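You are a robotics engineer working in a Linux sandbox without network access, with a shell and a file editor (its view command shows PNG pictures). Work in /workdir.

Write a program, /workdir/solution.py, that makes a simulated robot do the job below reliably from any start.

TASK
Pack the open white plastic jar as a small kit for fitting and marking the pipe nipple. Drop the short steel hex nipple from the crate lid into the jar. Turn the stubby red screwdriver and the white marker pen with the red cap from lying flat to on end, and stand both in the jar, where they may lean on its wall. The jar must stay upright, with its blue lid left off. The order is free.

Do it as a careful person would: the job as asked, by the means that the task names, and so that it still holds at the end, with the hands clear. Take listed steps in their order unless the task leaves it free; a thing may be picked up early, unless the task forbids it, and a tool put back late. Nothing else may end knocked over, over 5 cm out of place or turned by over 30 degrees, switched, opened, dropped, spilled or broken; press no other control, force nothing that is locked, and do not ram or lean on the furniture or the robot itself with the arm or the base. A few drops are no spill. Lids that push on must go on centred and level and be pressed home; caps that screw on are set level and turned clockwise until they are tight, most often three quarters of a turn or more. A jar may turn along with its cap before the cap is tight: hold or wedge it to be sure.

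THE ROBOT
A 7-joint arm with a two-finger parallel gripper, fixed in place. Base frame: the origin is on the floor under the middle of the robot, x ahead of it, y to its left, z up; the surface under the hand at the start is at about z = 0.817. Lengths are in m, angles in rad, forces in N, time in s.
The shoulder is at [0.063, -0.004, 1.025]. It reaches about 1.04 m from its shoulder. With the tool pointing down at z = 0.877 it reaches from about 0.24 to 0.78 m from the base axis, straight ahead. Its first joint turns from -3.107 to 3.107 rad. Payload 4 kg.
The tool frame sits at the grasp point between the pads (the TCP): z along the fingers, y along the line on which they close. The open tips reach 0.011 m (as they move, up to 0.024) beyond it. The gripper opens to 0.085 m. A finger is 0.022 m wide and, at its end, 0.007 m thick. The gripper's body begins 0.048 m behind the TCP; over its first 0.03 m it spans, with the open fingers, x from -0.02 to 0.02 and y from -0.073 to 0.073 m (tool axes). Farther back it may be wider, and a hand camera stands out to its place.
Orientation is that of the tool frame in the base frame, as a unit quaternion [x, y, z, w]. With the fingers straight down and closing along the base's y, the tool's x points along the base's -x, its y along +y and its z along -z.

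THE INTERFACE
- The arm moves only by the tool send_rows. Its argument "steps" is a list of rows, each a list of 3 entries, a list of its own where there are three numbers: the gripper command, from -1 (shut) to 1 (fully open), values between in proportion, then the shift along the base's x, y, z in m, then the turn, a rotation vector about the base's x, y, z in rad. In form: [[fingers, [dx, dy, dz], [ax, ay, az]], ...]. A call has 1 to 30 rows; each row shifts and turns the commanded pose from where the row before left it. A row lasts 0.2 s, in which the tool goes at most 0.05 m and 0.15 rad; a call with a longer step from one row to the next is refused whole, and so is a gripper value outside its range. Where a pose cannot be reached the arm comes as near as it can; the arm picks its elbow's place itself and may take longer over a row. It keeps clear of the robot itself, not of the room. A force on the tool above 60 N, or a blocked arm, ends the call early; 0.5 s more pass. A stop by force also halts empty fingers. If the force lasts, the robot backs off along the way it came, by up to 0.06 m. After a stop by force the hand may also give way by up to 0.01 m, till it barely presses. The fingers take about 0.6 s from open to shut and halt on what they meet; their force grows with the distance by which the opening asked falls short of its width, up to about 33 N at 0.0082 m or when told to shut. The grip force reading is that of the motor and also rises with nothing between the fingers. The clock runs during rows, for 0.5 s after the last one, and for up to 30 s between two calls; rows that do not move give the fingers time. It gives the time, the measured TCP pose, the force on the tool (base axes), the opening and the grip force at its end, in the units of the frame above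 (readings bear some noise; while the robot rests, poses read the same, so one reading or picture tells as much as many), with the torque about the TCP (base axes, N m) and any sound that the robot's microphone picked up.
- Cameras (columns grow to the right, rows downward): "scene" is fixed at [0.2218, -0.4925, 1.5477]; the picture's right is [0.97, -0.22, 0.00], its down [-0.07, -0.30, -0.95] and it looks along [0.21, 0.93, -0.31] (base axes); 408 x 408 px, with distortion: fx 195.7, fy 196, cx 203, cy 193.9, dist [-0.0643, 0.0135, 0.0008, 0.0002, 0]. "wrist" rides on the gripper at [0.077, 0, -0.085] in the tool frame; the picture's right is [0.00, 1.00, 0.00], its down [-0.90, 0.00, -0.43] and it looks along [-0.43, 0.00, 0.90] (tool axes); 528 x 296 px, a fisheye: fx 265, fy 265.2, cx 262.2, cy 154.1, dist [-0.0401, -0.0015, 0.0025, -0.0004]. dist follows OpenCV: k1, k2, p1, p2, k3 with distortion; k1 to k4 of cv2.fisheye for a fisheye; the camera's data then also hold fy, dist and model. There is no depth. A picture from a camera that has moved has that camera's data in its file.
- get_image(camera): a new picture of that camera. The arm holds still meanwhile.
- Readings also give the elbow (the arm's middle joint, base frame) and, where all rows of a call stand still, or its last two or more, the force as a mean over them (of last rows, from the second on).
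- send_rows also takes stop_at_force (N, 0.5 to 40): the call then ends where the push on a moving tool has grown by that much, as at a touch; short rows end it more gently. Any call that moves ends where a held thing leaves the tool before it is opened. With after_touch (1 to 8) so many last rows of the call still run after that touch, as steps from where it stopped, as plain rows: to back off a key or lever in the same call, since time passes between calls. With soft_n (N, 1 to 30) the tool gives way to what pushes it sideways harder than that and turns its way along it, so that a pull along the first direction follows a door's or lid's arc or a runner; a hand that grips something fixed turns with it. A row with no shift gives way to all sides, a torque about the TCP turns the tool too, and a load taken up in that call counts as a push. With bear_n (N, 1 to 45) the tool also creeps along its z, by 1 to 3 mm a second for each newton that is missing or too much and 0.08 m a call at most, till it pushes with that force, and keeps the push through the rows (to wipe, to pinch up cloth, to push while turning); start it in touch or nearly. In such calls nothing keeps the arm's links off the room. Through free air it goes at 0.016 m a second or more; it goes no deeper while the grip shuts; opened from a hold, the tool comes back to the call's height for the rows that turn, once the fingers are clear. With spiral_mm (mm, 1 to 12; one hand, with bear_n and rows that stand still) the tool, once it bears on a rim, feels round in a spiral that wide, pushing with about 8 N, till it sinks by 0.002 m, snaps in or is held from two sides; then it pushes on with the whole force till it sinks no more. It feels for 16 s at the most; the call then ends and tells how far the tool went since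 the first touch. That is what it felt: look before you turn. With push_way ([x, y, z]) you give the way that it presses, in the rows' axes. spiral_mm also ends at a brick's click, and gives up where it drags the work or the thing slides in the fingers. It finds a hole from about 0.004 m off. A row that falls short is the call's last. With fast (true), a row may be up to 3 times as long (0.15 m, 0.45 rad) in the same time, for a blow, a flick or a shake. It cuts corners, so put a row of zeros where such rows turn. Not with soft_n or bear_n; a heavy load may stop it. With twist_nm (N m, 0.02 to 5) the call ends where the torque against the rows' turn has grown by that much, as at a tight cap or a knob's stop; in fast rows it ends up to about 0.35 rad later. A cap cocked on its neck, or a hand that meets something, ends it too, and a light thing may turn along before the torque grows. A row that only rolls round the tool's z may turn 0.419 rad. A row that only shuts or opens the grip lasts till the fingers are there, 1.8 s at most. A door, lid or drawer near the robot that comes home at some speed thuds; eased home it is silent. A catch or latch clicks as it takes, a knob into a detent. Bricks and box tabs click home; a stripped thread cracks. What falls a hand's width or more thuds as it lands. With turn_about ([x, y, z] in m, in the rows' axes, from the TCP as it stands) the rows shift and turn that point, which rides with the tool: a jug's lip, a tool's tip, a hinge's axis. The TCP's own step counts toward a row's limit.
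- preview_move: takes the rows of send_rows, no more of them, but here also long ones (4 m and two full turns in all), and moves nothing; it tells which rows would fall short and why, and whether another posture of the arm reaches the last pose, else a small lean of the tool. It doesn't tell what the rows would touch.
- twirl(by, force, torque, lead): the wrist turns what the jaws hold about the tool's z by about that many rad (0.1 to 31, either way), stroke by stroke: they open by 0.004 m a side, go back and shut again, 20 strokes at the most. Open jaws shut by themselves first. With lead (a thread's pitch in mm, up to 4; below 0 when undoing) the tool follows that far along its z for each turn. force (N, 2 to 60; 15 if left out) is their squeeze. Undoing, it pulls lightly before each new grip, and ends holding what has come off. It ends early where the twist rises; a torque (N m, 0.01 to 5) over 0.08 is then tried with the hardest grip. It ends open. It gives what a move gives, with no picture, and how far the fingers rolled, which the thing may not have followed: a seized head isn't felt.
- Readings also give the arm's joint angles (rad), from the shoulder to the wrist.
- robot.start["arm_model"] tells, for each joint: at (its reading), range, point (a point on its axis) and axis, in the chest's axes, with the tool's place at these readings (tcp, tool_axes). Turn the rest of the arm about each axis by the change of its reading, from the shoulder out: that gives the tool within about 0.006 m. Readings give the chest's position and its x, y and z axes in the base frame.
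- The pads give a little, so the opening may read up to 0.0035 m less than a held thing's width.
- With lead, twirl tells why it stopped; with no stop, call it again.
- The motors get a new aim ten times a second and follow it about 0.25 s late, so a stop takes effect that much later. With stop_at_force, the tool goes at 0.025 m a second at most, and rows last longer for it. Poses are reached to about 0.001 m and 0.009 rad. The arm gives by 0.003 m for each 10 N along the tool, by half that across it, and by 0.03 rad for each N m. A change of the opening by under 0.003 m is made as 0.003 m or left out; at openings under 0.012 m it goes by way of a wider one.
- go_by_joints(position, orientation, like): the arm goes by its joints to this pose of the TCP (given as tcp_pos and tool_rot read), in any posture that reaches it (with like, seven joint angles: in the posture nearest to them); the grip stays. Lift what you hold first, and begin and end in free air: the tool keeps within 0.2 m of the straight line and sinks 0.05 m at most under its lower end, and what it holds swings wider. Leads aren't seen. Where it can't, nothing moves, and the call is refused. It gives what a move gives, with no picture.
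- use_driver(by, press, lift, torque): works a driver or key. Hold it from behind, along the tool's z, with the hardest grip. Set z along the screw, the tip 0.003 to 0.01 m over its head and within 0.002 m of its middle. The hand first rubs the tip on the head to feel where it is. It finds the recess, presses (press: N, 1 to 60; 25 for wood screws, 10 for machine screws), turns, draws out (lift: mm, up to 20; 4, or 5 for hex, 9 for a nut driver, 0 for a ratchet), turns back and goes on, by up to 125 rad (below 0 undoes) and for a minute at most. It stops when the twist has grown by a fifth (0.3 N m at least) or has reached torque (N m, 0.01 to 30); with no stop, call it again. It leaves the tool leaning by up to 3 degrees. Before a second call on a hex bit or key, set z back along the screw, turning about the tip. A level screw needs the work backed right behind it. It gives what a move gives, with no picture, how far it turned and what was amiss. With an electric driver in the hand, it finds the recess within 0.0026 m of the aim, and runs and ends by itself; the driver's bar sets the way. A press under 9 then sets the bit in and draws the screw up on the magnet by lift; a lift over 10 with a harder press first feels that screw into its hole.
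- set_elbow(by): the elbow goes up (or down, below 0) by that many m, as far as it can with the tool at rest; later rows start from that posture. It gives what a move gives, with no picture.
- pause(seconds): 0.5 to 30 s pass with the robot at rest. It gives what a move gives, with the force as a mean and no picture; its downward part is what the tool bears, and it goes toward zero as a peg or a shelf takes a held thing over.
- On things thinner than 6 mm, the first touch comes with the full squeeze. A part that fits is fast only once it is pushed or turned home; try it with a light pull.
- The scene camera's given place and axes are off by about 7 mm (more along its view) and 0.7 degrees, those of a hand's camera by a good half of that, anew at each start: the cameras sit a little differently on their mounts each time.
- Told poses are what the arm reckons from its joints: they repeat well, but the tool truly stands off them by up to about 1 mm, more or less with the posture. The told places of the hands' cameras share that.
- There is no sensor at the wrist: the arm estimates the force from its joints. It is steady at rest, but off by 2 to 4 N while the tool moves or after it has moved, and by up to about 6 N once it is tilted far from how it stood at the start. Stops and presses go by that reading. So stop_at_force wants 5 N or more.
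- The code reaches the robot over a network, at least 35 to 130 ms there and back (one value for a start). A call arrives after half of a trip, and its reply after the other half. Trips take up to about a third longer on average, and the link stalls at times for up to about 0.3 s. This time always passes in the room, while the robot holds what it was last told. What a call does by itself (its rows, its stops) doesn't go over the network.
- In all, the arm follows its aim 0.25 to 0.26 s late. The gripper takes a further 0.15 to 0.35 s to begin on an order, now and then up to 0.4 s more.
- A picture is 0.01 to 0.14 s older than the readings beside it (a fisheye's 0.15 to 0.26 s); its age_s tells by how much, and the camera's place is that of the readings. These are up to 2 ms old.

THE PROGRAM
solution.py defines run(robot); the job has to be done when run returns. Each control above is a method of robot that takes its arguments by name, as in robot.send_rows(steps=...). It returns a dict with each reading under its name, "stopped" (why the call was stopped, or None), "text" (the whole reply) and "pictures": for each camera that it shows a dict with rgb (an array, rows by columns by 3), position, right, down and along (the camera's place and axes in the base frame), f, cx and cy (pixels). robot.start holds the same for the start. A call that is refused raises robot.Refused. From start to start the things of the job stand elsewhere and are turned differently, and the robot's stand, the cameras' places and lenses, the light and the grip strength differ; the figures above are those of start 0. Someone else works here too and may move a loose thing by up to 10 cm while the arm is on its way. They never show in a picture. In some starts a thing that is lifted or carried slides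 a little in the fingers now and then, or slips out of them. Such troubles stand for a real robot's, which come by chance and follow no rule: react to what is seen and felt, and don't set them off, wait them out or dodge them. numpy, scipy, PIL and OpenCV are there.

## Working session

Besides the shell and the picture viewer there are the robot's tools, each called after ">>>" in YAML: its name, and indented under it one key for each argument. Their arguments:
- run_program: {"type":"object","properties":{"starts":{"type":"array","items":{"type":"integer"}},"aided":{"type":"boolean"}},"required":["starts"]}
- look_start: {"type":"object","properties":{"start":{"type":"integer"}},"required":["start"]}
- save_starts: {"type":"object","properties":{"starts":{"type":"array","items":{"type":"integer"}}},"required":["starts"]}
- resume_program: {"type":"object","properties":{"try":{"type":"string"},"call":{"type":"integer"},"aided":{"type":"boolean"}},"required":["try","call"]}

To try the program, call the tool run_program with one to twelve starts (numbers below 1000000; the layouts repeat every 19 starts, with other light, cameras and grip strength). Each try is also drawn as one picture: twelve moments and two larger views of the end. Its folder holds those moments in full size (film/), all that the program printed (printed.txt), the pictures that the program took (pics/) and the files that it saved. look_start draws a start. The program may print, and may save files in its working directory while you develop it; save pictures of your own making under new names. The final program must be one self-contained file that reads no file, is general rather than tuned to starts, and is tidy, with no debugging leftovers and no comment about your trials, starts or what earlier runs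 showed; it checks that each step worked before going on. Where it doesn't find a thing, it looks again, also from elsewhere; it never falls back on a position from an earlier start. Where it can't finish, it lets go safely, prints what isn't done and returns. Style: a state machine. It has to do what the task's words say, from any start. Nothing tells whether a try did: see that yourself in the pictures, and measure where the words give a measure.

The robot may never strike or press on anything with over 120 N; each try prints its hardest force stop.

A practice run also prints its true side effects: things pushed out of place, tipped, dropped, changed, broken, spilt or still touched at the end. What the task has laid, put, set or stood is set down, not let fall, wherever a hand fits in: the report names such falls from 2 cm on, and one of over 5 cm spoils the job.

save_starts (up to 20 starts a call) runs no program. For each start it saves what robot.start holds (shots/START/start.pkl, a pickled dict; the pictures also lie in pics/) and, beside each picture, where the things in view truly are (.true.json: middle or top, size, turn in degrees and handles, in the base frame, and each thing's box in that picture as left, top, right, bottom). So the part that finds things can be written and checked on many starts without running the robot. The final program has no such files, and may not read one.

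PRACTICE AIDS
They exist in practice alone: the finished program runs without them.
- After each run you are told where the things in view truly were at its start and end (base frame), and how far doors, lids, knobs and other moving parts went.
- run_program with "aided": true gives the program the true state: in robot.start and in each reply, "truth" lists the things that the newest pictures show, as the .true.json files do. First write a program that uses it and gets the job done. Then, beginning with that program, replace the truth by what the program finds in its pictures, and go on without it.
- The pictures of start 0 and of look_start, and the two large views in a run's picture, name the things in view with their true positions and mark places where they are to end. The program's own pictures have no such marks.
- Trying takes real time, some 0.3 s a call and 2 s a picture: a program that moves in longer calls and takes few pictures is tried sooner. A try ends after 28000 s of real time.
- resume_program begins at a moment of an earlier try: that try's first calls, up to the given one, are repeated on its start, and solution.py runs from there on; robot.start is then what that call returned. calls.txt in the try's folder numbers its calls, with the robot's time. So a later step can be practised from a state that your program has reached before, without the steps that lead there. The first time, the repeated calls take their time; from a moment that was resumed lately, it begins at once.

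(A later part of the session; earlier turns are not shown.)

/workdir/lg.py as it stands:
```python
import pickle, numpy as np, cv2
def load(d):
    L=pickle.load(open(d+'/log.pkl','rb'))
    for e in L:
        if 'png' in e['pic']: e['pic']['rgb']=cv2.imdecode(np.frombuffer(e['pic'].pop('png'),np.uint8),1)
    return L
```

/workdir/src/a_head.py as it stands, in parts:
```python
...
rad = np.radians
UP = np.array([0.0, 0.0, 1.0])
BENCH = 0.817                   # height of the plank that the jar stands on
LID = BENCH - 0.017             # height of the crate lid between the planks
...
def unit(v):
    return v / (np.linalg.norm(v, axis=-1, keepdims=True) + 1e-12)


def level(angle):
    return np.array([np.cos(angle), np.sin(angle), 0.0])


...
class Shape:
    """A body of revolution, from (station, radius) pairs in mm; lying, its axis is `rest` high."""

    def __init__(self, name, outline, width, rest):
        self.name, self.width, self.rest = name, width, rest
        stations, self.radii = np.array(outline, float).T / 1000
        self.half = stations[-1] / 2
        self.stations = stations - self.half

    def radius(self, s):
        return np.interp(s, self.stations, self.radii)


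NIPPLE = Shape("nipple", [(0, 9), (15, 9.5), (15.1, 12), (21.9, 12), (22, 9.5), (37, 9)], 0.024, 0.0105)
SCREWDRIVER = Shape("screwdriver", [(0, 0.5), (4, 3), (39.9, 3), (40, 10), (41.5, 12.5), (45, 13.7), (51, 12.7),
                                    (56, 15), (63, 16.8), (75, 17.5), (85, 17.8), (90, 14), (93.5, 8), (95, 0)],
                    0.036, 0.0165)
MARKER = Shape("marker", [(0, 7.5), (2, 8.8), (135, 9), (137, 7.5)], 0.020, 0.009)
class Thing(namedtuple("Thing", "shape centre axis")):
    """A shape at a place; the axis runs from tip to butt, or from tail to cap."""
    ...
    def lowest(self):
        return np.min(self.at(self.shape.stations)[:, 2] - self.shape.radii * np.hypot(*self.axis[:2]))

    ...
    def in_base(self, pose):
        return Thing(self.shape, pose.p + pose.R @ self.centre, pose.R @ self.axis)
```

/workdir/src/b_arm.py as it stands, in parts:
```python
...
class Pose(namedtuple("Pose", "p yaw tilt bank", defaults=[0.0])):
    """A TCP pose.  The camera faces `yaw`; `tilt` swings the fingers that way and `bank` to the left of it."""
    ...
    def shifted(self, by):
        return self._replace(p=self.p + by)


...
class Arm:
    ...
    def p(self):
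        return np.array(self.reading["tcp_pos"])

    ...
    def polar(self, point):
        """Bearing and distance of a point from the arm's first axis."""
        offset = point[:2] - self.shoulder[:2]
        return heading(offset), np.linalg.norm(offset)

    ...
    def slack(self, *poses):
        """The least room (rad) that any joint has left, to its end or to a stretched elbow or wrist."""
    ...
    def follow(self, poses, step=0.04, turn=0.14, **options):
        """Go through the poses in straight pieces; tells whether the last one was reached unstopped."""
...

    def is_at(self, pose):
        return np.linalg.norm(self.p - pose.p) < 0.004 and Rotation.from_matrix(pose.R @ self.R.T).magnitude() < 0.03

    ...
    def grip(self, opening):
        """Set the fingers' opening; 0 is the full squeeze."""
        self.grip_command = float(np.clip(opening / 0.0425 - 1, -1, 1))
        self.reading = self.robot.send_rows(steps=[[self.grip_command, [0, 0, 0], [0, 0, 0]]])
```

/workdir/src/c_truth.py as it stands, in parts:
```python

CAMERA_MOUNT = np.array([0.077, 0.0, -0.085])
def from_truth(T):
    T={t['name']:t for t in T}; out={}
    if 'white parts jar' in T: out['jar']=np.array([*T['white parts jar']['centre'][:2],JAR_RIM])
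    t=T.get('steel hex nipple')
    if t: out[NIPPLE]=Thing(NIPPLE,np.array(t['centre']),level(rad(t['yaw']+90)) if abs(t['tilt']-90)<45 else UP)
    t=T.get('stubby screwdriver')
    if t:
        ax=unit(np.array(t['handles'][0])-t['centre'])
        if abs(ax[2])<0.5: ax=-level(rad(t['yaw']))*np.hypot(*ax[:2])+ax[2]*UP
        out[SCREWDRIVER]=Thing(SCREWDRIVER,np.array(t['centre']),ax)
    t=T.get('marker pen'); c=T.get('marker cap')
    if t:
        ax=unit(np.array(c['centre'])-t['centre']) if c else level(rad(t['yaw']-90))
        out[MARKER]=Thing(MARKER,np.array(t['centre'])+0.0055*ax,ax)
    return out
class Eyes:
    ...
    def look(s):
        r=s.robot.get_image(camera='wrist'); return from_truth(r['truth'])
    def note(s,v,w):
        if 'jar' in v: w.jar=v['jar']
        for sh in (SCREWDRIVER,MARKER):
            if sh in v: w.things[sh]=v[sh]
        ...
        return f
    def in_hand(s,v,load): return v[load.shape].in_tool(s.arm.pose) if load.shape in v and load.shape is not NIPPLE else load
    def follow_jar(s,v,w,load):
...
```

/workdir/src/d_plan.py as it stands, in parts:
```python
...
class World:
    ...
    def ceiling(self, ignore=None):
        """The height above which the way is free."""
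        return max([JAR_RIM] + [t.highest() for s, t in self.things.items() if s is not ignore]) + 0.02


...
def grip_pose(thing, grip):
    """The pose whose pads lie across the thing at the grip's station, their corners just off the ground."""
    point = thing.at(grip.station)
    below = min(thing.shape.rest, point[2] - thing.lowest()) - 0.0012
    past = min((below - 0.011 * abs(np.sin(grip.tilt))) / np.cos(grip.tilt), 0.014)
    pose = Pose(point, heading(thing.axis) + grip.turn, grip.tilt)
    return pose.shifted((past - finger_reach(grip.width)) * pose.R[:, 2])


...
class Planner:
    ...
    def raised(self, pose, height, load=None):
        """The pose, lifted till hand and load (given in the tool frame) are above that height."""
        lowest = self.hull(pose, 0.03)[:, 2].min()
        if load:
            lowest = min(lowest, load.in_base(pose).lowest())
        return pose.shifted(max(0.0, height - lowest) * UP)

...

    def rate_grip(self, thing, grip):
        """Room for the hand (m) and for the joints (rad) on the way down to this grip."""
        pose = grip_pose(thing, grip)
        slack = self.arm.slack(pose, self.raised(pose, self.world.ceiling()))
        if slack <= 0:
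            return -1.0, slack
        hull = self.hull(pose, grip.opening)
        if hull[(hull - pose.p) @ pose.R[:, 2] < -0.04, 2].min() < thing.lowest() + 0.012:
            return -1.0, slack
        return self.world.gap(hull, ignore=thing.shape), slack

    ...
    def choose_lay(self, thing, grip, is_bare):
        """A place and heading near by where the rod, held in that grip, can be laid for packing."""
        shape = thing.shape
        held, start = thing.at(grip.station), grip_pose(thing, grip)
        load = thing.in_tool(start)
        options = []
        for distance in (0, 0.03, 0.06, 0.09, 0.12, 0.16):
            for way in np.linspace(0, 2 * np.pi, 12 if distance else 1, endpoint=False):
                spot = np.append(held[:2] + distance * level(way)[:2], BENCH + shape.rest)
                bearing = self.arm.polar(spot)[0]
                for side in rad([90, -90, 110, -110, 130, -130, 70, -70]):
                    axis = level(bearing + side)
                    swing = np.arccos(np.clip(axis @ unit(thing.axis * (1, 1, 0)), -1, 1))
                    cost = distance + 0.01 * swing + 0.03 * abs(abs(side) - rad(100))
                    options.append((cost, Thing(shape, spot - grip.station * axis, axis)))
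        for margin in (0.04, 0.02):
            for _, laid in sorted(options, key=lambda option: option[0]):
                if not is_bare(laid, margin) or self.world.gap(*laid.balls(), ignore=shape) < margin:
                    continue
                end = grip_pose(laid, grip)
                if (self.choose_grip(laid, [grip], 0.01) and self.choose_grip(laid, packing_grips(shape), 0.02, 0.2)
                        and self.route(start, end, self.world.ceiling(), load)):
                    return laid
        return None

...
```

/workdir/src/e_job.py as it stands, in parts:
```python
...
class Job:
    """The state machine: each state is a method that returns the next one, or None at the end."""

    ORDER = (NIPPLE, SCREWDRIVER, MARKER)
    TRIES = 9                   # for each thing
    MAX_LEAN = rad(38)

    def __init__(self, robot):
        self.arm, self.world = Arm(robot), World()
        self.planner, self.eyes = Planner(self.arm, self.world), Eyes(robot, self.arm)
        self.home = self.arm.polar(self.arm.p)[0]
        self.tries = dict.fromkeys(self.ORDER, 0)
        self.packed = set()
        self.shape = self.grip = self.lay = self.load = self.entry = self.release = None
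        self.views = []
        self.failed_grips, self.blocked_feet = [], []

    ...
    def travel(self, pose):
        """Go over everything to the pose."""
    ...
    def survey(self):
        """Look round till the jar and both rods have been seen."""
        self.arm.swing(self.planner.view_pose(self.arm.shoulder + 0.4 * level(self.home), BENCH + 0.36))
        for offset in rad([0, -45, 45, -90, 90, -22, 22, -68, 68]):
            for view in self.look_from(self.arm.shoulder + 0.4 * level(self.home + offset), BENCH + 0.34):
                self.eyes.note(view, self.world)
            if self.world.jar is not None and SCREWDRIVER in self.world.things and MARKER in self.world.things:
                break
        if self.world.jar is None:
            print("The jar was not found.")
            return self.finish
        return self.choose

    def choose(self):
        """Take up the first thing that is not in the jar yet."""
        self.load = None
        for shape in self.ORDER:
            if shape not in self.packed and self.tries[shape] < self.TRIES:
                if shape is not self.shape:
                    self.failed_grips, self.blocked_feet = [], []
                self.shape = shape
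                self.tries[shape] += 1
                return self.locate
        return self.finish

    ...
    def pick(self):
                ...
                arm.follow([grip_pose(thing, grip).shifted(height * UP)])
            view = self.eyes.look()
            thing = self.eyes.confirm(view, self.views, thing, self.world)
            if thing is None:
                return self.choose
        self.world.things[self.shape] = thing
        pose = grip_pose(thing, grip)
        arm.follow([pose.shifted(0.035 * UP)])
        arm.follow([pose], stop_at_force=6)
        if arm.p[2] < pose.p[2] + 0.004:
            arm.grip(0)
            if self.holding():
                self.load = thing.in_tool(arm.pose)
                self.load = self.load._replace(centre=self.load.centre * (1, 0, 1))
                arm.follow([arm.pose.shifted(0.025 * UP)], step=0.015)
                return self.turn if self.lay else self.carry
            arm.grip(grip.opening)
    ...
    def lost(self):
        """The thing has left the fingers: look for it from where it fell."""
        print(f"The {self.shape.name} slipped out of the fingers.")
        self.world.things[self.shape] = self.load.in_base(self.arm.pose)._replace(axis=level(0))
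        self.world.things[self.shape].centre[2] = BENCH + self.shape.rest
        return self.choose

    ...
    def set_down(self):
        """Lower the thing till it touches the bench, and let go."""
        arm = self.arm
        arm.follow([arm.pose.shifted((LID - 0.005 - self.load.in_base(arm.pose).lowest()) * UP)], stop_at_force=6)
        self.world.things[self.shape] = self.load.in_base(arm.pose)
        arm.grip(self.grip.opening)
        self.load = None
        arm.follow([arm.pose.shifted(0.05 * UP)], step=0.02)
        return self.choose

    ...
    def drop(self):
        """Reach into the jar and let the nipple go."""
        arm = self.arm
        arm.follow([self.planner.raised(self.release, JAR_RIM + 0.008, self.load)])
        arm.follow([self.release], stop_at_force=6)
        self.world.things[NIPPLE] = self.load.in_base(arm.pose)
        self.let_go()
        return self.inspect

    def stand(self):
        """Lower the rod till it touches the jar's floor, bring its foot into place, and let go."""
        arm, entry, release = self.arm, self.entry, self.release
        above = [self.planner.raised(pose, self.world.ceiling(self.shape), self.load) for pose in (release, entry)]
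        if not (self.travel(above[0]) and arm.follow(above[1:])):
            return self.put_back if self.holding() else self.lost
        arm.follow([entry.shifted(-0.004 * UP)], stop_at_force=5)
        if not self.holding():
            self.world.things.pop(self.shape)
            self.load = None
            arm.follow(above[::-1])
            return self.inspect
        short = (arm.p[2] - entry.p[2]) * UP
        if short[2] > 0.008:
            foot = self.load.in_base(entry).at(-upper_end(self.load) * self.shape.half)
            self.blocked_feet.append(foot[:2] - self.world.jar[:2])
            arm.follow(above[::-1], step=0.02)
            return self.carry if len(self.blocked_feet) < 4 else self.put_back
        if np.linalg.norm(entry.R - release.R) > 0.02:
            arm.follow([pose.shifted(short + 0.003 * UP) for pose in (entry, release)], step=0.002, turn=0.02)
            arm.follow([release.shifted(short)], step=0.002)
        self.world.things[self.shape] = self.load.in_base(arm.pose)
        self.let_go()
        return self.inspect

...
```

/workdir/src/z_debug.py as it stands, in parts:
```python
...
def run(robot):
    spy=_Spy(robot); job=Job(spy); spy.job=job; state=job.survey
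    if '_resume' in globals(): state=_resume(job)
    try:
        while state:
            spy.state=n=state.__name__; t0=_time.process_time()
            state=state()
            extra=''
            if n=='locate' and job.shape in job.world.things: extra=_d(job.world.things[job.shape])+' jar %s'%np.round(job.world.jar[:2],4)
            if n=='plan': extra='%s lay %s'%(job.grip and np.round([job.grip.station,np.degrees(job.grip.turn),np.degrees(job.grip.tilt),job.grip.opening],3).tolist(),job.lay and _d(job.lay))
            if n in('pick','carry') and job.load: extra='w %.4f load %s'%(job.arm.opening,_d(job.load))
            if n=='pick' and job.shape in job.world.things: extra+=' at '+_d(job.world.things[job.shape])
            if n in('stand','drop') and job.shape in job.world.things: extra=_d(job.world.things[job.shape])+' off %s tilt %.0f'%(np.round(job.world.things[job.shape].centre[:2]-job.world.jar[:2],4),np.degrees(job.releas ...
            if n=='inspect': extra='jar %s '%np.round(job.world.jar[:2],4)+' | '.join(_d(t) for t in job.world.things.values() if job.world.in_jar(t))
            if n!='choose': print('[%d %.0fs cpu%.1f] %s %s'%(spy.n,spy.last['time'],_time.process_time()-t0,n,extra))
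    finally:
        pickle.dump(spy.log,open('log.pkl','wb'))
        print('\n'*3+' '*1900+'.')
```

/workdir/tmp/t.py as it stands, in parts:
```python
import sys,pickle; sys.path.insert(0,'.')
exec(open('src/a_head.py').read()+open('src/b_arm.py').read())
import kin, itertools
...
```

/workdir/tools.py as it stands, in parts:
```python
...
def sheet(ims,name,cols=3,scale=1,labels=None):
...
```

```bash
cd /workdir && python3 - <<'E'
def sub(f,a,b):
    s=open(f).read(); assert s.count(a)==1,(f,a,s.count(a)); open(f,'w').write(s.replace(a,b))
sub('src/a_head.py','''    """A body of revolution, from (station, radius) pairs in mm; lying, its axis is `rest` high."""

    def __init__(self, name, outline, width, rest):
        self.name, self.width, self.rest = name, width, rest
''','''    """A body of revolution, from (station, radius) pairs in mm.

    `width` is its width in the grip.  Lying, its middle is `rest` high and its axis rises by `slope`.
    """

    def __init__(self, name, outline, width, rest, slope=0.0):
        self.name, self.width, self.rest, self.slope = name, width, rest, slope
''')
sub('src/a_head.py','''        return np.interp(s, self.stations, self.radii)
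''','''        return np.interp(s, self.stations, self.radii)

    def lying(self, place, angle, ground=BENCH):
        axis = np.cos(self.slope) * level(angle) + np.sin(self.slope) * UP
        return Thing(self, np.append(place[:2], ground + self.rest), axis)
''')
sub('src/a_head.py',"0.036, 0.0165)","0.036, 0.0135, rad(6.5))")
sub('src/d_plan.py','below = min(thing.shape.rest, point[2] - thing.lowest()) - 0.0012','below = point[2] - max(thing.lowest(), point[2] - 0.018) - 0.0012') if False else None
sub('src/d_plan.py','''    below = min(thing.shape.rest, point[2] - thing.lowest()) - 0.0012
''','''    below = thing.shape.rest + grip.station * np.sin(thing.shape.slope) - 0.0012
''')
sub('src/d_plan.py','''                spot = np.append(held[:2] + distance * level(way)[:2], BENCH + shape.rest)
''','''                spot = held + distance * level(way)
''')
sub('src/d_plan.py','''Thing(shape, spot - grip.station * axis, axis)))''','''shape.lying(spot - grip.station * axis, bearing + side)))''')
sub('src/d_plan.py','''    def rate_grip(''','''    def aimed_pose(self, point, distance, roll, tilt, aside):
        """A pose that shows the point from that distance, `aside` (right, down) of the picture's middle."""
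        pose = Pose(np.zeros(3), self.arm.polar(point)[0] + np.pi + roll, tilt)
        return pose.shifted(point - pose.R @ (CAMERA_MOUNT + CAMERA_AXES @ (*aside, distance)))

    def rate_grip(''')
sub('src/c_truth.py','''CAMERA_MOUNT = np.array([0.077, 0.0, -0.085])
''','''CAMERA_MOUNT = np.array([0.077, 0.0, -0.085])
CAMERA_AXES = np.array([[0, 1, 0], [-0.902, 0, -0.432], [-0.432, 0, 0.902]]).T
''')
sub('src/c_truth.py','''        out[SCREWDRIVER]=Thing(SCREWDRIVER,np.array(t['centre']),ax)
''','''        u=unit(UP-ax*ax[2]); k=np.clip(np.cos(rad(t['tilt']))/max(u[2],0.1),-1,1)
        out[SCREWDRIVER]=Thing(SCREWDRIVER,np.array(t['centre'])-0.0022*k*u,unit(ax+k*0.114*u))
''')
sub('src/c_truth.py',"load.shape is not NIPPLE else load","load.shape is MARKER else load")
sub('src/c_truth.py',"    def note(s,v,w):","    def calibrate(s,vs,w): return True\n    def note(s,v,w):")
sub('src/b_arm.py','''    def is_at(self''','''    def lower(self, pose, force=6):
        """Go down to the pose or to a touch; an early stop counts only when it comes again at once."""
        for _ in range(5):
            height = self.p[2]
            self.follow([pose], stop_at_force=force)
            if self.p[2] < pose.p[2] + 0.007 or self.p[2] > height - 0.0015 or self.opening < 0.003:
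                break

    def is_at(self''')
s=open('src/e_job.py').read()
s=s.replace("arm.follow([pose], stop_at_force=6)","arm.lower(pose)")
s=s.replace("arm.follow([arm.pose.shifted((LID - 0.005 - self.load.in_base(arm.pose).lowest()) * UP)], stop_at_force=6)","arm.lower(arm.pose.shifted((LID - 0.005 - self.load.in_base(arm.pose).lowest()) * UP))")
s=s.replace("arm.follow([self.release], stop_at_force=6)","arm.lower(self.release)")
s=s.replace("arm.follow([entry.shifted(-0.004 * UP)], stop_at_force=5)","arm.lower(entry.shifted(-0.004 * UP))")
s=s.replace('''            return self.finish
        return self.choose

    def choose(self):''','''            return self.finish
        return self.calibrate

    def calibrate(self):
        """Look at the jar's rim from several sides to learn how the camera really sits on the hand."""
        views = []
        for distance, roll, tilt, aside in self.CALIBRATION_VIEWS:
            pose = self.planner.aimed_pose(self.world.jar, distance, rad(roll), rad(tilt), aside)
            pose = self.planner.raised(pose, self.world.ceiling() + 0.02)
            if self.arm.slack(pose) > 0.05 and self.travel(pose):
                views.append(self.eyes.look())
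        return self.choose if self.eyes.calibrate(views, self.world) else self.survey

    def choose(self):''')
s=s.replace('''    MAX_LEAN = rad(38)
''','''    MAX_LEAN = rad(38)
    CALIBRATION_VIEWS = ((0.27, 0, -25, (0, 0)), (0.19, 85, -25, (0.11, -0.03)), (0.19, 85, 0, (-0.07, -0.02)),
                         (0.17, 0, -15, (0, 0.02)), (0.19, -85, -25, (-0.11, -0.03)), (0.21, -85, -45, (0.07, -0.04)))
''')
s=s.replace('''self.load.in_base(self.arm.pose)._replace(axis=level(0))
        self.world.things[self.shape].centre[2] = BENCH + self.shape.rest
''','''self.shape.lying(self.arm.p, 0.0)
''')
open('src/e_job.py','w').write(s)
sub('src/z_debug.py',"print('\\n'*3+' '*1900+'.')","print('\\n'*3+' '*2400+'.')")
E
./build.sh truth; python3 - <<'E'
import json,glob
for k in range(19):
    T=json.load(open(glob.glob('/workdir/shots/%d/pics/*scene*true.json'%k)[0])); T=T if isinstance(T,list) else T.get('things',T)
    print(k,[(t['name'][-6:],t['centre'],t['yaw']) for t in T if any(n in t['name'] for n in('stubby','marker pen','parts jar','nipple'))])
E
```

```text
0 [('nipple', [0.682, 0.231, 0.81], 88.0), ('ts jar', [0.286, 0.333, 0.861], -153.0), ('driver', [0.43, 0.246, 0.833], -86.0), ('er pen', [0.411, 0.42, 0.826], -90.0)]
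1 [('nipple', [0.732, 0.282, 0.81], 88.0), ('ts jar', [0.348, 0.34, 0.861], 111.0), ('driver', [0.46, 0.072, 0.833], -55.0), ('er pen', [0.461, 0.47, 0.826], -90.0)]
2 [('nipple', [0.732, 0.281, 0.81], 88.0), ('ts jar', [0.321, 0.272, 0.861], 75.0), ('driver', [0.509, 0.218, 0.833], 131.0), ('er pen', [0.461, 0.47, 0.826], -90.0)]
3 [('nipple', [0.682, 0.281, 0.81], 88.0), ('ts jar', [0.384, 0.264, 0.861], 14.0), ('driver', [0.456, 0.142, 0.833], 39.0), ('er pen', [0.411, 0.47, 0.826], -90.0)]
4 [('nipple', [0.682, 0.181, 0.81], 88.0), ('ts jar', [0.365, 0.227, 0.861], -97.0), ('driver', [0.362, -0.182, 0.833], -127.0), ('er pen', [0.411, 0.37, 0.826], -90.0)]
5 [('nipple', [0.682, 0.231, 0.81], 88.0), ('ts jar', [0.282, 0.236, 0.861], -13.0), ('driver', [0.501, 0.128, 0.833], 19.0), ('er pen', [0.411, 0.42, 0.826], -90.0)]
6 [('nipple', [0.181, -0.632, 0.81], -2.0), ('ts jar', [0.282, -0.286, 0.861], -95.0), ('driver', [0.089, -0.242, 0.833], 57.0), ('er pen', [0.37, -0.361, 0.826], 180.0)]
7 [('nipple', [0.682, 0.231, 0.81], 88.0), ('ts jar', [0.291, 0.243, 0.861], -67.0), ('driver', [0.279, -0.113, 0.833], -3.0), ('er pen', [0.411, 0.42, 0.826], -90.0)]
8 [('nipple', [0.682, 0.231, 0.81], 88.0), ('ts jar', [0.274, 0.28, 0.861], -63.0), ('driver', [0.313, 0.072, 0.833], -54.0), ('er pen', [0.411, 0.42, 0.826], -90.0)]
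9 [('nipple', [0.732, 0.231, 0.81], 88.0), ('ts jar', [0.351, 0.32, 0.861], 1.0), ('driver', [0.513, 0.271, 0.833], 126.0), ('er pen', [0.461, 0.42, 0.826], -90.0)]
10 [('nipple', [0.732, 0.231, 0.81], 88.0), ('ts jar', [0.317, 0.326, 0.861], -167.0), ('driver', [0.47, 0.28, 0.833], -84.0), ('er pen', [0.461, 0.42, 0.826], -90.0)]
11 [('nipple', [0.632, 0.281, 0.81], 88.0), ('ts jar', [0.272, 0.215, 0.861], -131.0), ('driver', [0.399, 0.241, 0.833], -174.0), ('er pen', [0.361, 0.47, 0.826], -90.0)]
12 [('nipple', [0.632, 0.231, 0.81], 88.0), ('ts jar', [0.32, 0.232, 0.861], 124.0), ('driver', [0.416, 0.027, 0.833], -32.0), ('er pen', [0.361, 0.42, 0.826], -90.0)]
13 [('nipple', [0.632, 0.181, 0.81], 88.0), ('ts jar', [0.293, 0.247, 0.861], -1.0), ('driver', [0.405, 0.205, 0.833], -160.0), ('er pen', [0.361, 0.37, 0.826], -90.0)]
14 [('nipple', [0.682, 0.282, 0.81], 88.0), ('ts jar', [0.274, 0.346, 0.861], -151.0), ('driver', [0.472, 0.323, 0.833], -70.0), ('er pen', [0.411, 0.47, 0.826], -90.0)]
15 [('nipple', [0.682, 0.231, 0.81], 88.0), ('ts jar', [0.3, 0.303, 0.861], 49.0), ('driver', [0.466, -0.009, 0.833], 59.0), ('er pen', [0.411, 0.42, 0.826], -90.0)]
16 [('nipple', [0.732, 0.231, 0.81], 88.0), ('ts jar', [0.376, 0.162, 0.861], -15.0), ('driver', [0.464, -0.035, 0.833], -88.0), ('er pen', [0.461, 0.42, 0.826], -90.0)]
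17 [('nipple', [0.682, 0.181, 0.81], 88.0), ('ts jar', [0.276, 0.166, 0.861], -92.0), ('driver', [0.376, -0.124, 0.833], -151.0), ('er pen', [0.411, 0.37, 0.826], -90.0)]
18 [('nipple', [0.682, 0.231, 0.81], 88.0), ('ts jar', [0.275, 0.266, 0.861], 106.0), ('driver', [0.36, -0.027, 0.833], 144.0), ('er pen', [0.411, 0.42, 0.826], -90.0)]
```

>>> run_program:
  starts: [2,3,5,6,7,8]
  aided: true

```text
start 2: the program ran to its end; ended at 204 s after 135 calls; force stops 0; side effects: none; picture: runs/015_start2/film.png
truly, at the start (base frame, m): steel hex nipple middle [0.732, 0.281, 0.81], turned 88.0 degrees; white parts jar middle [0.321, 0.272, 0.861], turned 75.0 degrees; stubby screwdriver middle [0.509, 0.218, 0.833], turned 131.0 degrees; marker pen middle [0.461, 0.47, 0.826], turned -90.0 degrees; marker cap middle [0.409, 0.469, 0.825], turned -90.0 degrees
truly, at the end (base frame, m): steel hex nipple middle [0.297, 0.261, 0.831], turned 112.0 degrees; white parts jar middle [0.316, 0.269, 0.861], turned 74.0 degrees; stubby screwdriver middle [0.321, 0.262, 0.869], turned 124.0 degrees; marker pen middle [0.317, 0.289, 0.882], turned -169.0 degrees; marker cap middle [0.316, 0.289, 0.934], turned -169.0 degrees; 53 mm O-ring middle [0.616, 0.283, 0.804], turned -90.0 degrees; flat flange gasket middle [0.617, 0.285, 0.801], turned -90.0 degrees; 45 mm O-ring middle [0.624, 0.296, 0.808], turned -90.0 degrees; 9 x 16 x 3.5 mm stem seal middle [0.622, 0.291, 0.803], turned -90.0 degrees; o-ring bag middle [0.645, 0.285, 0.804]
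.297, 0.261, 0.831] hd=-158 pitch=0
All three things are in the jar.
[135 204s cpu0.0] finish 



                                                                                                                                                                                                                                                                                                                                                                                                                                                                                                                                                                                                                                                                                                                                                                                                                                                                                                                                                                                                                                                                                                                                                                                                                                                                                                                                                                                                                                                                                                                                                                                                                                                                                                                                                                                                                                                                                                                                                                                                                                                                                                                                                                                                                                                                                                                                                                                              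                                                                                                  .

start 3: the program ran to its end; ended at 193 s after 137 calls; force stops 0; side effects: none; picture: runs/015_start3/film.png
truly, at the start (base frame, m): steel hex nipple middle [0.682, 0.281, 0.81], turned 88.0 degrees; white parts jar middle [0.384, 0.264, 0.861], turned 14.0 degrees; stubby screwdriver middle [0.456, 0.142, 0.833], turned 39.0 degrees; marker pen middle [0.411, 0.47, 0.826], turned -90.0 degrees
truly, at the end (base frame, m): steel hex nipple middle [0.397, 0.252, 0.831], turned 115.0 degrees; white parts jar middle [0.384, 0.264, 0.861], turned 14.0 degrees; stubby screwdriver middle [0.388, 0.256, 0.869], turned 113.0 degrees; marker pen middle [0.369, 0.275, 0.882], turned -157.0 degrees; marker cap middle [0.367, 0.275, 0.934], turned -157.0 degrees; 53 mm O-ring middle [0.566, 0.283, 0.804], turned -90.0 degrees; flat flange gasket middle [0.567, 0.285, 0.801], turned -90.0 degrees; 45 mm O-ring middle [0.574, 0.296, 0.808], turned -90.0 degrees; 9 x 16 x 3.5 mm stem seal middle [0.572, 0.291, 0.803], turned -90.0 degrees; o-ring bag middle [0.595, 0.285, 0.804]; 14 mm O-ring middle [0.614, 0.27, 0.802], turned -90.0 degrees; small o-ring bag middle [0.62, 0.285, 0.802]; 14 mm O-ring middle [0.627, 0.277, 0.803], turned -90.0 degrees; 28 x 50 x 5 mm rod seal middle [0.578, 0.397, 0.804], turned -90.0 degrees; 28 x 50 x 7 mm rod seal middle [0.596, 0.393, 0.81], turned -90.0 degrees; grey rubber washer middle [0.584, 0.395, 0.801], turned -90.0 degrees
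.397, 0.252, 0.831] hd=-155 pitch=0
All three things are in the jar.
[137 193s cpu0.0] finish 



                                                                                                                                                                                                                                                                                                                                                                                                                                                                                                                                                                                                                                                                                                                                                                                                                                                                                                                                                                                                                                                                                                                                                                                                                                                                                                                                                                                                                                                                                                                                                                                                                                                                                                                                                                                                                                                                                                                                                                                                                                                                                                                                                                                                                                                                                                                                                                                              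                                                                                                  .

start 5: the program ran to its end; ended at 219 s after 148 calls; force stops 0; side effects: none; picture: runs/015_start5/film.png
truly, at the start (base frame, m): steel hex nipple middle [0.682, 0.231, 0.81], turned 88.0 degrees; white parts jar middle [0.282, 0.236, 0.861], turned -13.0 degrees; stubby screwdriver middle [0.501, 0.128, 0.833], turned 19.0 degrees; marker pen middle [0.411, 0.42, 0.826], turned -90.0 degrees
truly, at the end (base frame, m): steel hex nipple middle [0.273, 0.261, 0.833], turned -86.0 degrees; white parts jar middle [0.283, 0.242, 0.861], turned -12.0 degrees; stubby screwdriver middle [0.288, 0.235, 0.869], turned 124.0 degrees; marker pen middle [0.258, 0.235, 0.882], turned -158.0 degrees; marker cap middle [0.257, 0.235, 0.934], turned -158.0 degrees; 53 mm O-ring middle [0.566, 0.233, 0.804], turned -90.0 degrees; flat flange gasket middle [0.567, 0.235, 0.801], turned -90.0 degrees; 45 mm O-ring middle [0.574, 0.246, 0.808], turned -90.0 degrees; 9 x 16 x 3.5 mm stem seal middle [0.572, 0.241, 0.803], turned -90.0 degrees; o-ring bag middle [0.595, 0.235, 0.804]; 28 x 50 x 5 mm rod seal middle [0.578, 0.347, 0.804], turned -90.0 degrees; 14 mm O-ring middle [0.614, 0.22, 0.802], turned -90.0 degrees; 14 mm O-ring middle [0.614, 0.235, 0.802], turned -90.0 degrees; grey rubber washer middle [0.584, 0.345, 0.801], turned -90.0 degrees; 28 x 50 x 7 mm rod seal middle [0.596, 0.343, 0.81], turned -90.0 degrees; 46 mm O-ring middle [0.599, 0.349, 0.815], turned -91.0 degrees
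=[0.273, 0.261, 0.833] hd=4 pitch=0
All three things are in the jar.
[148 219s cpu0.0] finish 



                                                                                                                                                                                                                                                                                                                                                                                                                                                                                                                                                                                                                                                                                                                                                                                                                                                                                                                                                                                                                                                                                                                                                                                                                                                                                                                                                                                                                                                                                                                                                                                                                                                                                                                                                                                                                                                                                                                                                                                                                                                                                                                                                                                                                                                                                                                                                                                              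                                                                                                  .

start 6: the program ran to its end; ended at 256 s after 159 calls; force stops 0; side effects: none; picture: runs/015_start6/film.png
truly, at the start (base frame, m): steel hex nipple middle [0.181, -0.632, 0.81], turned -2.0 degrees; white parts jar middle [0.282, -0.286, 0.861], turned -95.0 degrees; stubby screwdriver middle [0.089, -0.242, 0.833], turned 57.0 degrees; marker pen middle [0.37, -0.361, 0.826], turned 180.0 degrees; 53 mm O-ring middle [0.182, -0.516, 0.804], turned 180.0 degrees; 45 mm O-ring middle [0.196, -0.525, 0.808], turned 180.0 degrees; flat flange gasket middle [0.185, -0.517, 0.801], turned 180.0 degrees; marker cap middle [0.369, -0.309, 0.825], turned 180.0 degrees; 9 x 16 x 3.5 mm stem seal middle [0.191, -0.522, 0.803], turned 180.0 degrees; o-ring bag middle [0.185, -0.545, 0.804]; small o-ring bag middle [0.185, -0.57, 0.802]; 28 x 50 x 5 mm rod seal middle [0.296, -0.528, 0.804], turned -180.0 degrees; 46 mm O-ring middle [0.299, -0.549, 0.815], turned 179.0 degrees; 14 mm O-ring middle [0.177, -0.577, 0.803], turned -180.0 degrees; 28 x 50 x 7 mm rod seal middle [0.293, -0.546, 0.81], turned 180.0 degrees; grey rubber washer middle [0.294, -0.534, 0.801], turned 180.0 degrees
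truly, at the end (base frame, m): white parts jar middle [0.276, -0.289, 0.861], turned -97.0 degrees; stubby screwdriver middle [0.269, -0.295, 0.869], turned 45.0 degrees; marker pen middle [0.293, -0.286, 0.894], turned -49.0 degrees; 53 mm O-ring middle [0.182, -0.516, 0.804], turned 180.0 degrees; 45 mm O-ring middle [0.196, -0.525, 0.808], turned 180.0 degrees; flat flange gasket middle [0.185, -0.517, 0.801], turned 180.0 degrees; 9 x 16 x 3.5 mm stem seal middle [0.191, -0.522, 0.803], turned 180.0 degrees; 28 x 50 x 5 mm rod seal middle [0.296, -0.528, 0.804], turned -180.0 degrees; grey rubber washer middle [0.294, -0.534, 0.801], turned 180.0 degrees; 46 mm O-ring middle [0.299, -0.549, 0.815], turned 179.0 degrees; 43 x 59 x 6.5 mm piston seal middle [0.376, -0.516, 0.812], turned -180.0 degrees; 28 x 50 x 7 mm rod seal middle [0.293, -0.546, 0.81], turned 180.0 degrees; 64 mm O-ring middle [0.377, -0.521, 0.817], turned -180.0 degrees; o-ring bag middle [0.185, -0.545, 0.804]; rod seal bag middle [0.287, -0.546, 0.804]; grey rubber diaphragm middle [0.376, -0.517, 0.801], turned -180.0 degrees
[0.257, -0.3, 0.831] hd=-60 pitch=0
All three things are in the jar.
[159 256s cpu0.0] finish 



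                                                                                                                                                                                                                                                                                                                                                                                                                                                                                                                                                                                                                                                                                                                                                                                                                                                                                                                                                                                                                                                                                                                                                                                                                                                                                                                                                                                                                                                                                                                                                                                                                                                                                                                                                                                                                                                                                                                                                                                                                                                                                                                                                                                                                                                                                                                                                                                                                                                                                                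.

start 7: the program ran to its end; ended at 338 s after 218 calls; force stops 0; side effects: none; picture: runs/015_start7/film.png
truly, at the start (base frame, m): steel hex nipple middle [0.682, 0.231, 0.81], turned 88.0 degrees; white parts jar middle [0.291, 0.243, 0.861], turned -67.0 degrees; stubby screwdriver middle [0.279, -0.113, 0.833], turned -3.0 degrees; marker pen middle [0.411, 0.42, 0.826], turned -90.0 degrees; marker cap middle [0.359, 0.419, 0.825], turned -90.0 degrees
truly, at the end (base frame, m): steel hex nipple middle [0.275, 0.265, 0.831], turned -47.0 degrees; white parts jar middle [0.291, 0.248, 0.861], turned -68.0 degrees; stubby screwdriver middle [0.279, 0.253, 0.867], turned -38.0 degrees; marker cap middle [0.303, 0.24, 0.934], turned -167.0 degrees; 53 mm O-ring middle [0.566, 0.233, 0.804], turned -90.0 degrees; flat flange gasket middle [0.567, 0.235, 0.801], turned -90.0 degrees; 45 mm O-ring middle [0.574, 0.246, 0.808], turned -90.0 degrees; 9 x 16 x 3.5 mm stem seal middle [0.572, 0.241, 0.803], turned -90.0 degrees; o-ring bag middle [0.595, 0.235, 0.804]; 28 x 50 x 5 mm rod seal middle [0.578, 0.347, 0.804], turned -90.0 degrees; grey rubber washer middle [0.584, 0.345, 0.801], turned -90.0 degrees; 14 mm O-ring middle [0.614, 0.235, 0.802], turned -90.0 degrees; 28 x 50 x 7 mm rod seal middle [0.596, 0.343, 0.81], turned -90.0 degrees; 46 mm O-ring middle [0.599, 0.349, 0.815], turned -91.0 degrees; small o-ring bag middle [0.62, 0.235, 0.802]; rod seal bag middle [0.596, 0.337, 0.804]
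[0.275, 0.265, 0.831] hd=43 pitch=0
All three things are in the jar.
[211 338s cpu0.0] finish 



                                                                                                                                                                                                                                                                                                                                                                                                                                                                                                                                                                                                                                                                                                                                                                                                                                                                                                                                                                                                                                                                                                                                                                                                                                                                                                                                                                                                                                                                                                                                                                                                                                                                                                                                                                                                                                                                                                                                                                                                                                                                                                                                                                                                                                                                                                                                                                                              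                                                                                                  .

start 8: the program ran to its end; ended at 202 s after 138 calls; force stops 0; side effects: none; picture: runs/015_start8/film.png
truly, at the start (base frame, m): steel hex nipple middle [0.682, 0.231, 0.81], turned 88.0 degrees; white parts jar middle [0.274, 0.28, 0.861], turned -63.0 degrees; stubby screwdriver middle [0.313, 0.072, 0.833], turned -54.0 degrees; marker pen middle [0.411, 0.42, 0.826], turned -90.0 degrees; marker cap middle [0.359, 0.419, 0.825], turned -90.0 degrees; 45 mm O-ring middle [0.574, 0.246, 0.808], turned -90.0 degrees; 53 mm O-ring middle [0.566, 0.233, 0.804], turned -90.0 degrees; flat flange gasket middle [0.567, 0.235, 0.801], turned -90.0 degrees; o-ring bag middle [0.595, 0.235, 0.804]; 28 x 50 x 5 mm rod seal middle [0.578, 0.347, 0.804], turned -90.0 degrees; 46 mm O-ring middle [0.599, 0.349, 0.815], turned -91.0 degrees; 28 x 50 x 7 mm rod seal middle [0.596, 0.343, 0.81], turned -90.0 degrees; grey rubber washer middle [0.584, 0.345, 0.801], turned -90.0 degrees; small o-ring bag middle [0.62, 0.235, 0.802]; rod seal bag middle [0.596, 0.337, 0.805]; 64 mm O-ring middle [0.571, 0.427, 0.817], turned -90.0 degrees
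truly, at the end (base frame, m): steel hex nipple middle [0.272, 0.298, 0.831], turned -63.0 degrees; white parts jar middle [0.274, 0.28, 0.861], turned -63.0 degrees; stubby screwdriver middle [0.268, 0.287, 0.869], turned -51.0 degrees; marker cap middle [0.284, 0.267, 0.934], turned -160.0 degrees; 53 mm O-ring middle [0.566, 0.233, 0.804], turned -90.0 degrees; flat flange gasket middle [0.567, 0.235, 0.801], turned -90.0 degrees; 45 mm O-ring middle [0.574, 0.246, 0.808], turned -90.0 degrees; 9 x 16 x 3.5 mm stem seal middle [0.572, 0.241, 0.803], turned -90.0 degrees; 28 x 50 x 5 mm rod seal middle [0.578, 0.347, 0.804], turned -90.0 degrees; o-ring bag middle [0.595, 0.235, 0.804]; grey rubber washer middle [0.584, 0.345, 0.801], turned -90.0 degrees; 28 x 50 x 7 mm rod seal middle [0.596, 0.343, 0.81], turned -90.0 degrees; 46 mm O-ring middle [0.599, 0.349, 0.815], turned -91.0 degrees; 43 x 59 x 6.5 mm piston seal middle [0.565, 0.426, 0.812], turned -90.0 degrees; rod seal bag middle [0.596, 0.337, 0.804]; 64 mm O-ring middle [0.571, 0.427, 0.817], turned -90.0 degrees
[0.272, 0.298, 0.831] hd=27 pitch=0
All three things are in the jar.
[138 202s cpu0.0] finish 



                                                                                                                                                                                                                                                                                                                                                                                                                                                                                                                                                                                                                                                                                                                                                                                                                                                                                                                                                                                                                                                                                                                                                                                                                                                 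                                                                                                                                                                                                                                                                                                                                                                                                                                                                                                                                                                                                                                                                                                                                                                                                                                                                                                                                                                                                                                                                                                                                                                                                                                               .
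```

```bash
cd /workdir; cat > show.sh <<'E'
#!/bin/bash
for d in "$@"; do echo == $d; cut -c1-200 $d/printed.txt | grep -v '^\s*\.\?$' | grep -v 'by joints' | grep -v 'as much as was' ; done
E
chmod +x show.sh; ./show.sh runs/015_start7; for s in 2 3 5 6 8; do grep -h 'inspect.*scr' runs/015_start$s/printed.txt | tail -1; grep -h 'slip\|put_back\|SHORT' runs/015_start$s/printed.txt; done
```

```text
== runs/015_start7
[3 9s cpu0.1] survey 
[15 30s cpu0.2] calibrate 
[23 42s cpu0.1] locate nip c=[0.682, 0.231, 0.81] hd=178 pitch=0 jar [0.291 0.243]
[23 42s cpu0.0] plan [0.0, 0.0, 0.0, 0.034] lay None
[32 53s cpu0.1] pick w 0.0237 load nip c=[-0.0, 0.0, 0.0156] hd=-180 pitch=-0 at nip c=[0.682, 0.231, 0.81] hd=178 pitch=0
[36 59s cpu0.1] carry w 0.0237 load nip c=[-0.0, 0.0, 0.0156] hd=-180 pitch=-0
[40 66s cpu0.0] drop nip c=[0.2967, 0.2451, 0.8776] hd=-158 pitch=0 off [0.0057 0.0021] tilt 0 yaw 202 entry 0 0
[48 74s cpu0.1] inspect jar [0.291 0.247] nip c=[0.275, 0.264, 0.831] hd=43 pitch=0
[55 84s cpu0.1] locate scr c=[0.279, -0.113, 0.8308] hd=177 pitch=7 jar [0.291 0.247]
[55 84s cpu0.1] plan [0.02, 180.0, -15.0, 0.054] lay scr c=[0.3008, -0.1477, 0.8305] hd=-126 pitch=6
    call 64 send_rows | stopped in row 3: the held thing left the tool; the commanded pose is  |  [0.2632, -0.1116, 0.8733] 0.0 [-0.3, 0.0, 0.0] 
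[64 98s cpu0.1] pick w 0.0000 load scr c=[-0.0195, 0.0, 0.0088] hd=-0 pitch=8 at scr c=[0.279, -0.113, 0.8308] hd=177 pitch=7
[64 98s cpu0.0] turn 
The screwdriver slipped out of the fingers.
[64 98s cpu0.0] lost 
[71 112s cpu0.1] locate scr c=[0.286, -0.109, 0.8308] hd=178 pitch=7 jar [0.291 0.247]
[71 112s cpu0.1] plan [0.02, 180.0, -15.0, 0.054] lay scr c=[0.3074, -0.1437, 0.8305] hd=-124 pitch=6
[80 126s cpu0.1] pick w 0.0355 load scr c=[-0.0194, -0.0, 0.0086] hd=-0 pitch=9 at scr c=[0.286, -0.109, 0.8308] hd=178 pitch=7
[81 129s cpu0.0] turn 
[85 135s cpu0.0] set_down 
[92 145s cpu0.1] locate scr c=[0.307, -0.144, 0.8308] hd=-125 pitch=7 jar [0.291 0.247]
[92 145s cpu0.0] plan [0.028, 0.0, -52.0, 0.056] lay None
[101 160s cpu0.1] pick w 0.0000 load scr c=[0.0141, -0.0, 0.0366] hd=-180 pitch=-58 at scr c=[0.307, -0.144, 0.8308] hd=-125 pitch=7
[101 160s cpu0.0] carry w 0.0000 load scr c=[0.0141, -0.0, 0.0366] hd=-180 pitch=-58
The screwdriver slipped out of the fingers.
[101 160s cpu0.0] lost 
    call 106 send_rows |  | SHORT [0.3306, -0.2524, 1.1265] 0.0851 [0.9, 1.2, -1.8] [-0.731, -0.176, 0.016, 1.848, 0.01, 1.033, -0.005]
    call 109 send_rows |  | SHORT [0.4098, -0.1161, 1.093] 0.0847 [0.0, 1.5, 0.0] [-0.82, -0.169, -0.4, 1.936, -0.126, 0.934, 0.138]
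[117 191s cpu0.2] locate scr c=[0.303, -0.145, 0.8308] hd=-123 pitch=7 jar [0.291 0.247]
[117 191s cpu0.0] plan [0.028, 0.0, -52.0, 0.056] lay None
[126 206s cpu0.1] pick w 0.0355 load scr c=[0.0144, 0.0, 0.0366] hd=180 pitch=-58 at scr c=[0.303, -0.145, 0.8308] hd=-123 pitch=7
    call 127 send_rows | stopped in row 8: the held thing left the tool; the commanded pose is  |  [0.3497, -0.113, 0.9629] 0.0166 [-0.1, 0.4, 1.0] 
[127 208s cpu0.3] carry w 0.0166 load scr c=[0.0144, 0.0, 0.0366] hd=180 pitch=-58
The screwdriver slipped out of the fingers.
[127 208s cpu0.0] lost 
[134 218s cpu0.1] locate scr c=[0.2798, -0.2384, 0.829] hd=68 pitch=7 jar [0.291 0.247]
[134 218s cpu0.0] plan [0.028, 0.0, -47.0, 0.056] lay None
[143 232s cpu0.1] pick w 0.0359 load scr c=[0.0163, 0.0, 0.0354] hd=180 pitch=-54 at scr c=[0.2798, -0.2384, 0.829] hd=68 pitch=7
    call 144 send_rows | stopped in row 4: the held thing left the tool; the commanded pose is  |  [0.2954, -0.2036, 0.9499] 0.0 [1.5, 1.2, -0.9] 
[144 234s cpu0.2] carry w 0.0000 load scr c=[0.0163, 0.0, 0.0354] hd=180 pitch=-54
The screwdriver slipped out of the fingers.
[144 234s cpu0.0] lost 
[151 245s cpu0.1] locate scr c=[0.2858, -0.2363, 0.8306] hd=58 pitch=9 jar [0.291 0.247]
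[151 245s cpu0.0] plan [0.028, 0.0, -52.0, 0.056] lay None
[160 259s cpu0.1] pick w 0.0366 load scr c=[0.0139, -0.0, 0.0367] hd=-180 pitch=-60 at scr c=[0.2858, -0.2363, 0.8306] hd=58 pitch=9
[164 267s cpu0.7] carry w 0.0359 load scr c=[0.0139, -0.0, 0.0367] hd=-180 pitch=-60
[169 278s cpu0.0] stand scr c=[0.2874, 0.2506, 0.8688] hd=139 pitch=85 off [-0.0036  0.0036] tilt 24 yaw 140 entry 24 -0
[177 288s cpu0.1] inspect jar [0.291 0.248] scr c=[0.2798, 0.2522, 0.8672] hd=135 pitch=77 | nip c=[0.275, 0.265, 0.831] hd=43 pitch=0
[184 295s cpu0.1] locate mar c=[0.4055, 0.4199, 0.8259] hd=-179 pitch=-1 jar [0.291 0.248]
[184 295s cpu0.0] plan [0.04, 0.0, -40.0, 0.038] lay None
[193 308s cpu0.1] pick w 0.0204 load mar c=[0.0316, -0.0, 0.0494] hd=-180 pitch=-39 at mar c=[0.4055, 0.4199, 0.8259] hd=-179 pitch=-1
[197 315s cpu0.8] carry w 0.0204 load mar c=[0.031, -0.0006, 0.0489] hd=180 pitch=-39
[202 326s cpu0.0] stand mar c=[0.3052, 0.2406, 0.8883] hd=-60 pitch=90 off [ 0.0142 -0.0074] tilt 51 yaw 120 entry 51 -0
[210 337s cpu0.1] inspect jar [0.291 0.248] scr c=[0.2802, 0.2522, 0.8672] hd=146 pitch=78 | mar c=[0.3039, 0.24, 0.8875] hd=180 pitch=89 | nip c=[0.275, 0.265, 0.831] hd=43 pitch=0
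All three things are in the jar.
[211 338s cpu0.0] finish 
[134 203s cpu0.1] inspect jar [0.316 0.269] scr c=[0.3221, 0.2605, 0.8682] hd=-53 pitch=73 | mar c=[0.3169, 0.289, 0.8875] hd=180 pitch=89 | nip c=[0.297, 0.261, 0.831] hd=-158 pitch=0
The screwdriver slipped out of the fingers.
[136 192s cpu0.1] inspect jar [0.384 0.264] scr c=[0.3888, 0.2542, 0.8682] hd=-66 pitch=74 | mar c=[0.3688, 0.275, 0.8875] hd=180 pitch=88 | nip c=[0.397, 0.252, 0.831] hd=-155 pitch=0
[147 218s cpu0.1] inspect jar [0.283 0.242] scr c=[0.2891, 0.2336, 0.8682] hd=-53 pitch=73 | mar c=[0.2579, 0.235, 0.8875] hd=180 pitch=89 | nip c=[0.273, 0.261, 0.833] hd=4 pitch=0
[158 255s cpu0.1] inspect jar [ 0.276 -0.289] scr c=[0.2677, -0.2963, 0.8682] hd=-135 pitch=73 | mar c=[0.293, -0.2861, 0.8885] hd=-90 pitch=-89 | nip c=[0.257, -0.3, 0.831] hd=-60 pitch=0
[137 201s cpu0.1] inspect jar [0.274 0.28 ] scr c=[0.2667, 0.2886, 0.8682] hd=131 pitch=75 | mar c=[0.2849, 0.2679, 0.8875] hd=-135 pitch=88 | nip c=[0.272, 0.298, 0.831] hd=27 pitch=0
```

```bash
cd /workdir && python3 -c "
from lg import *; from tools import *
ims=[]
for s,ks in ((2,(0,1,2)),(6,(3,4,5)),(7,(6,7,8)),(8,(9,10,11))):
    L=load('runs/015_start%d'%s)
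    ims+=[L[k]['pic']['rgb'] for k in ks]
    print([e['state'] for e in L[:14]])
sheet(ims,'tmp/a.png',3,1)
"
```

```text
['survey', 'calibrate', 'calibrate', 'calibrate', 'calibrate', 'calibrate', 'calibrate', 'locate', 'locate', 'locate', 'pick', 'pick', 'carry', 'carry']
['survey', 'calibrate', 'calibrate', 'calibrate', 'calibrate', 'calibrate', 'calibrate', 'locate', 'locate', 'locate', 'pick', 'pick', 'carry', 'carry']
['survey', 'calibrate', 'calibrate', 'calibrate', 'calibrate', 'calibrate', 'calibrate', 'locate', 'locate', 'locate', 'pick', 'pick', 'carry', 'carry']
['survey', 'calibrate', 'calibrate', 'calibrate', 'calibrate', 'calibrate', 'calibrate', 'locate', 'locate', 'locate', 'pick', 'pick', 'carry', 'carry']
```

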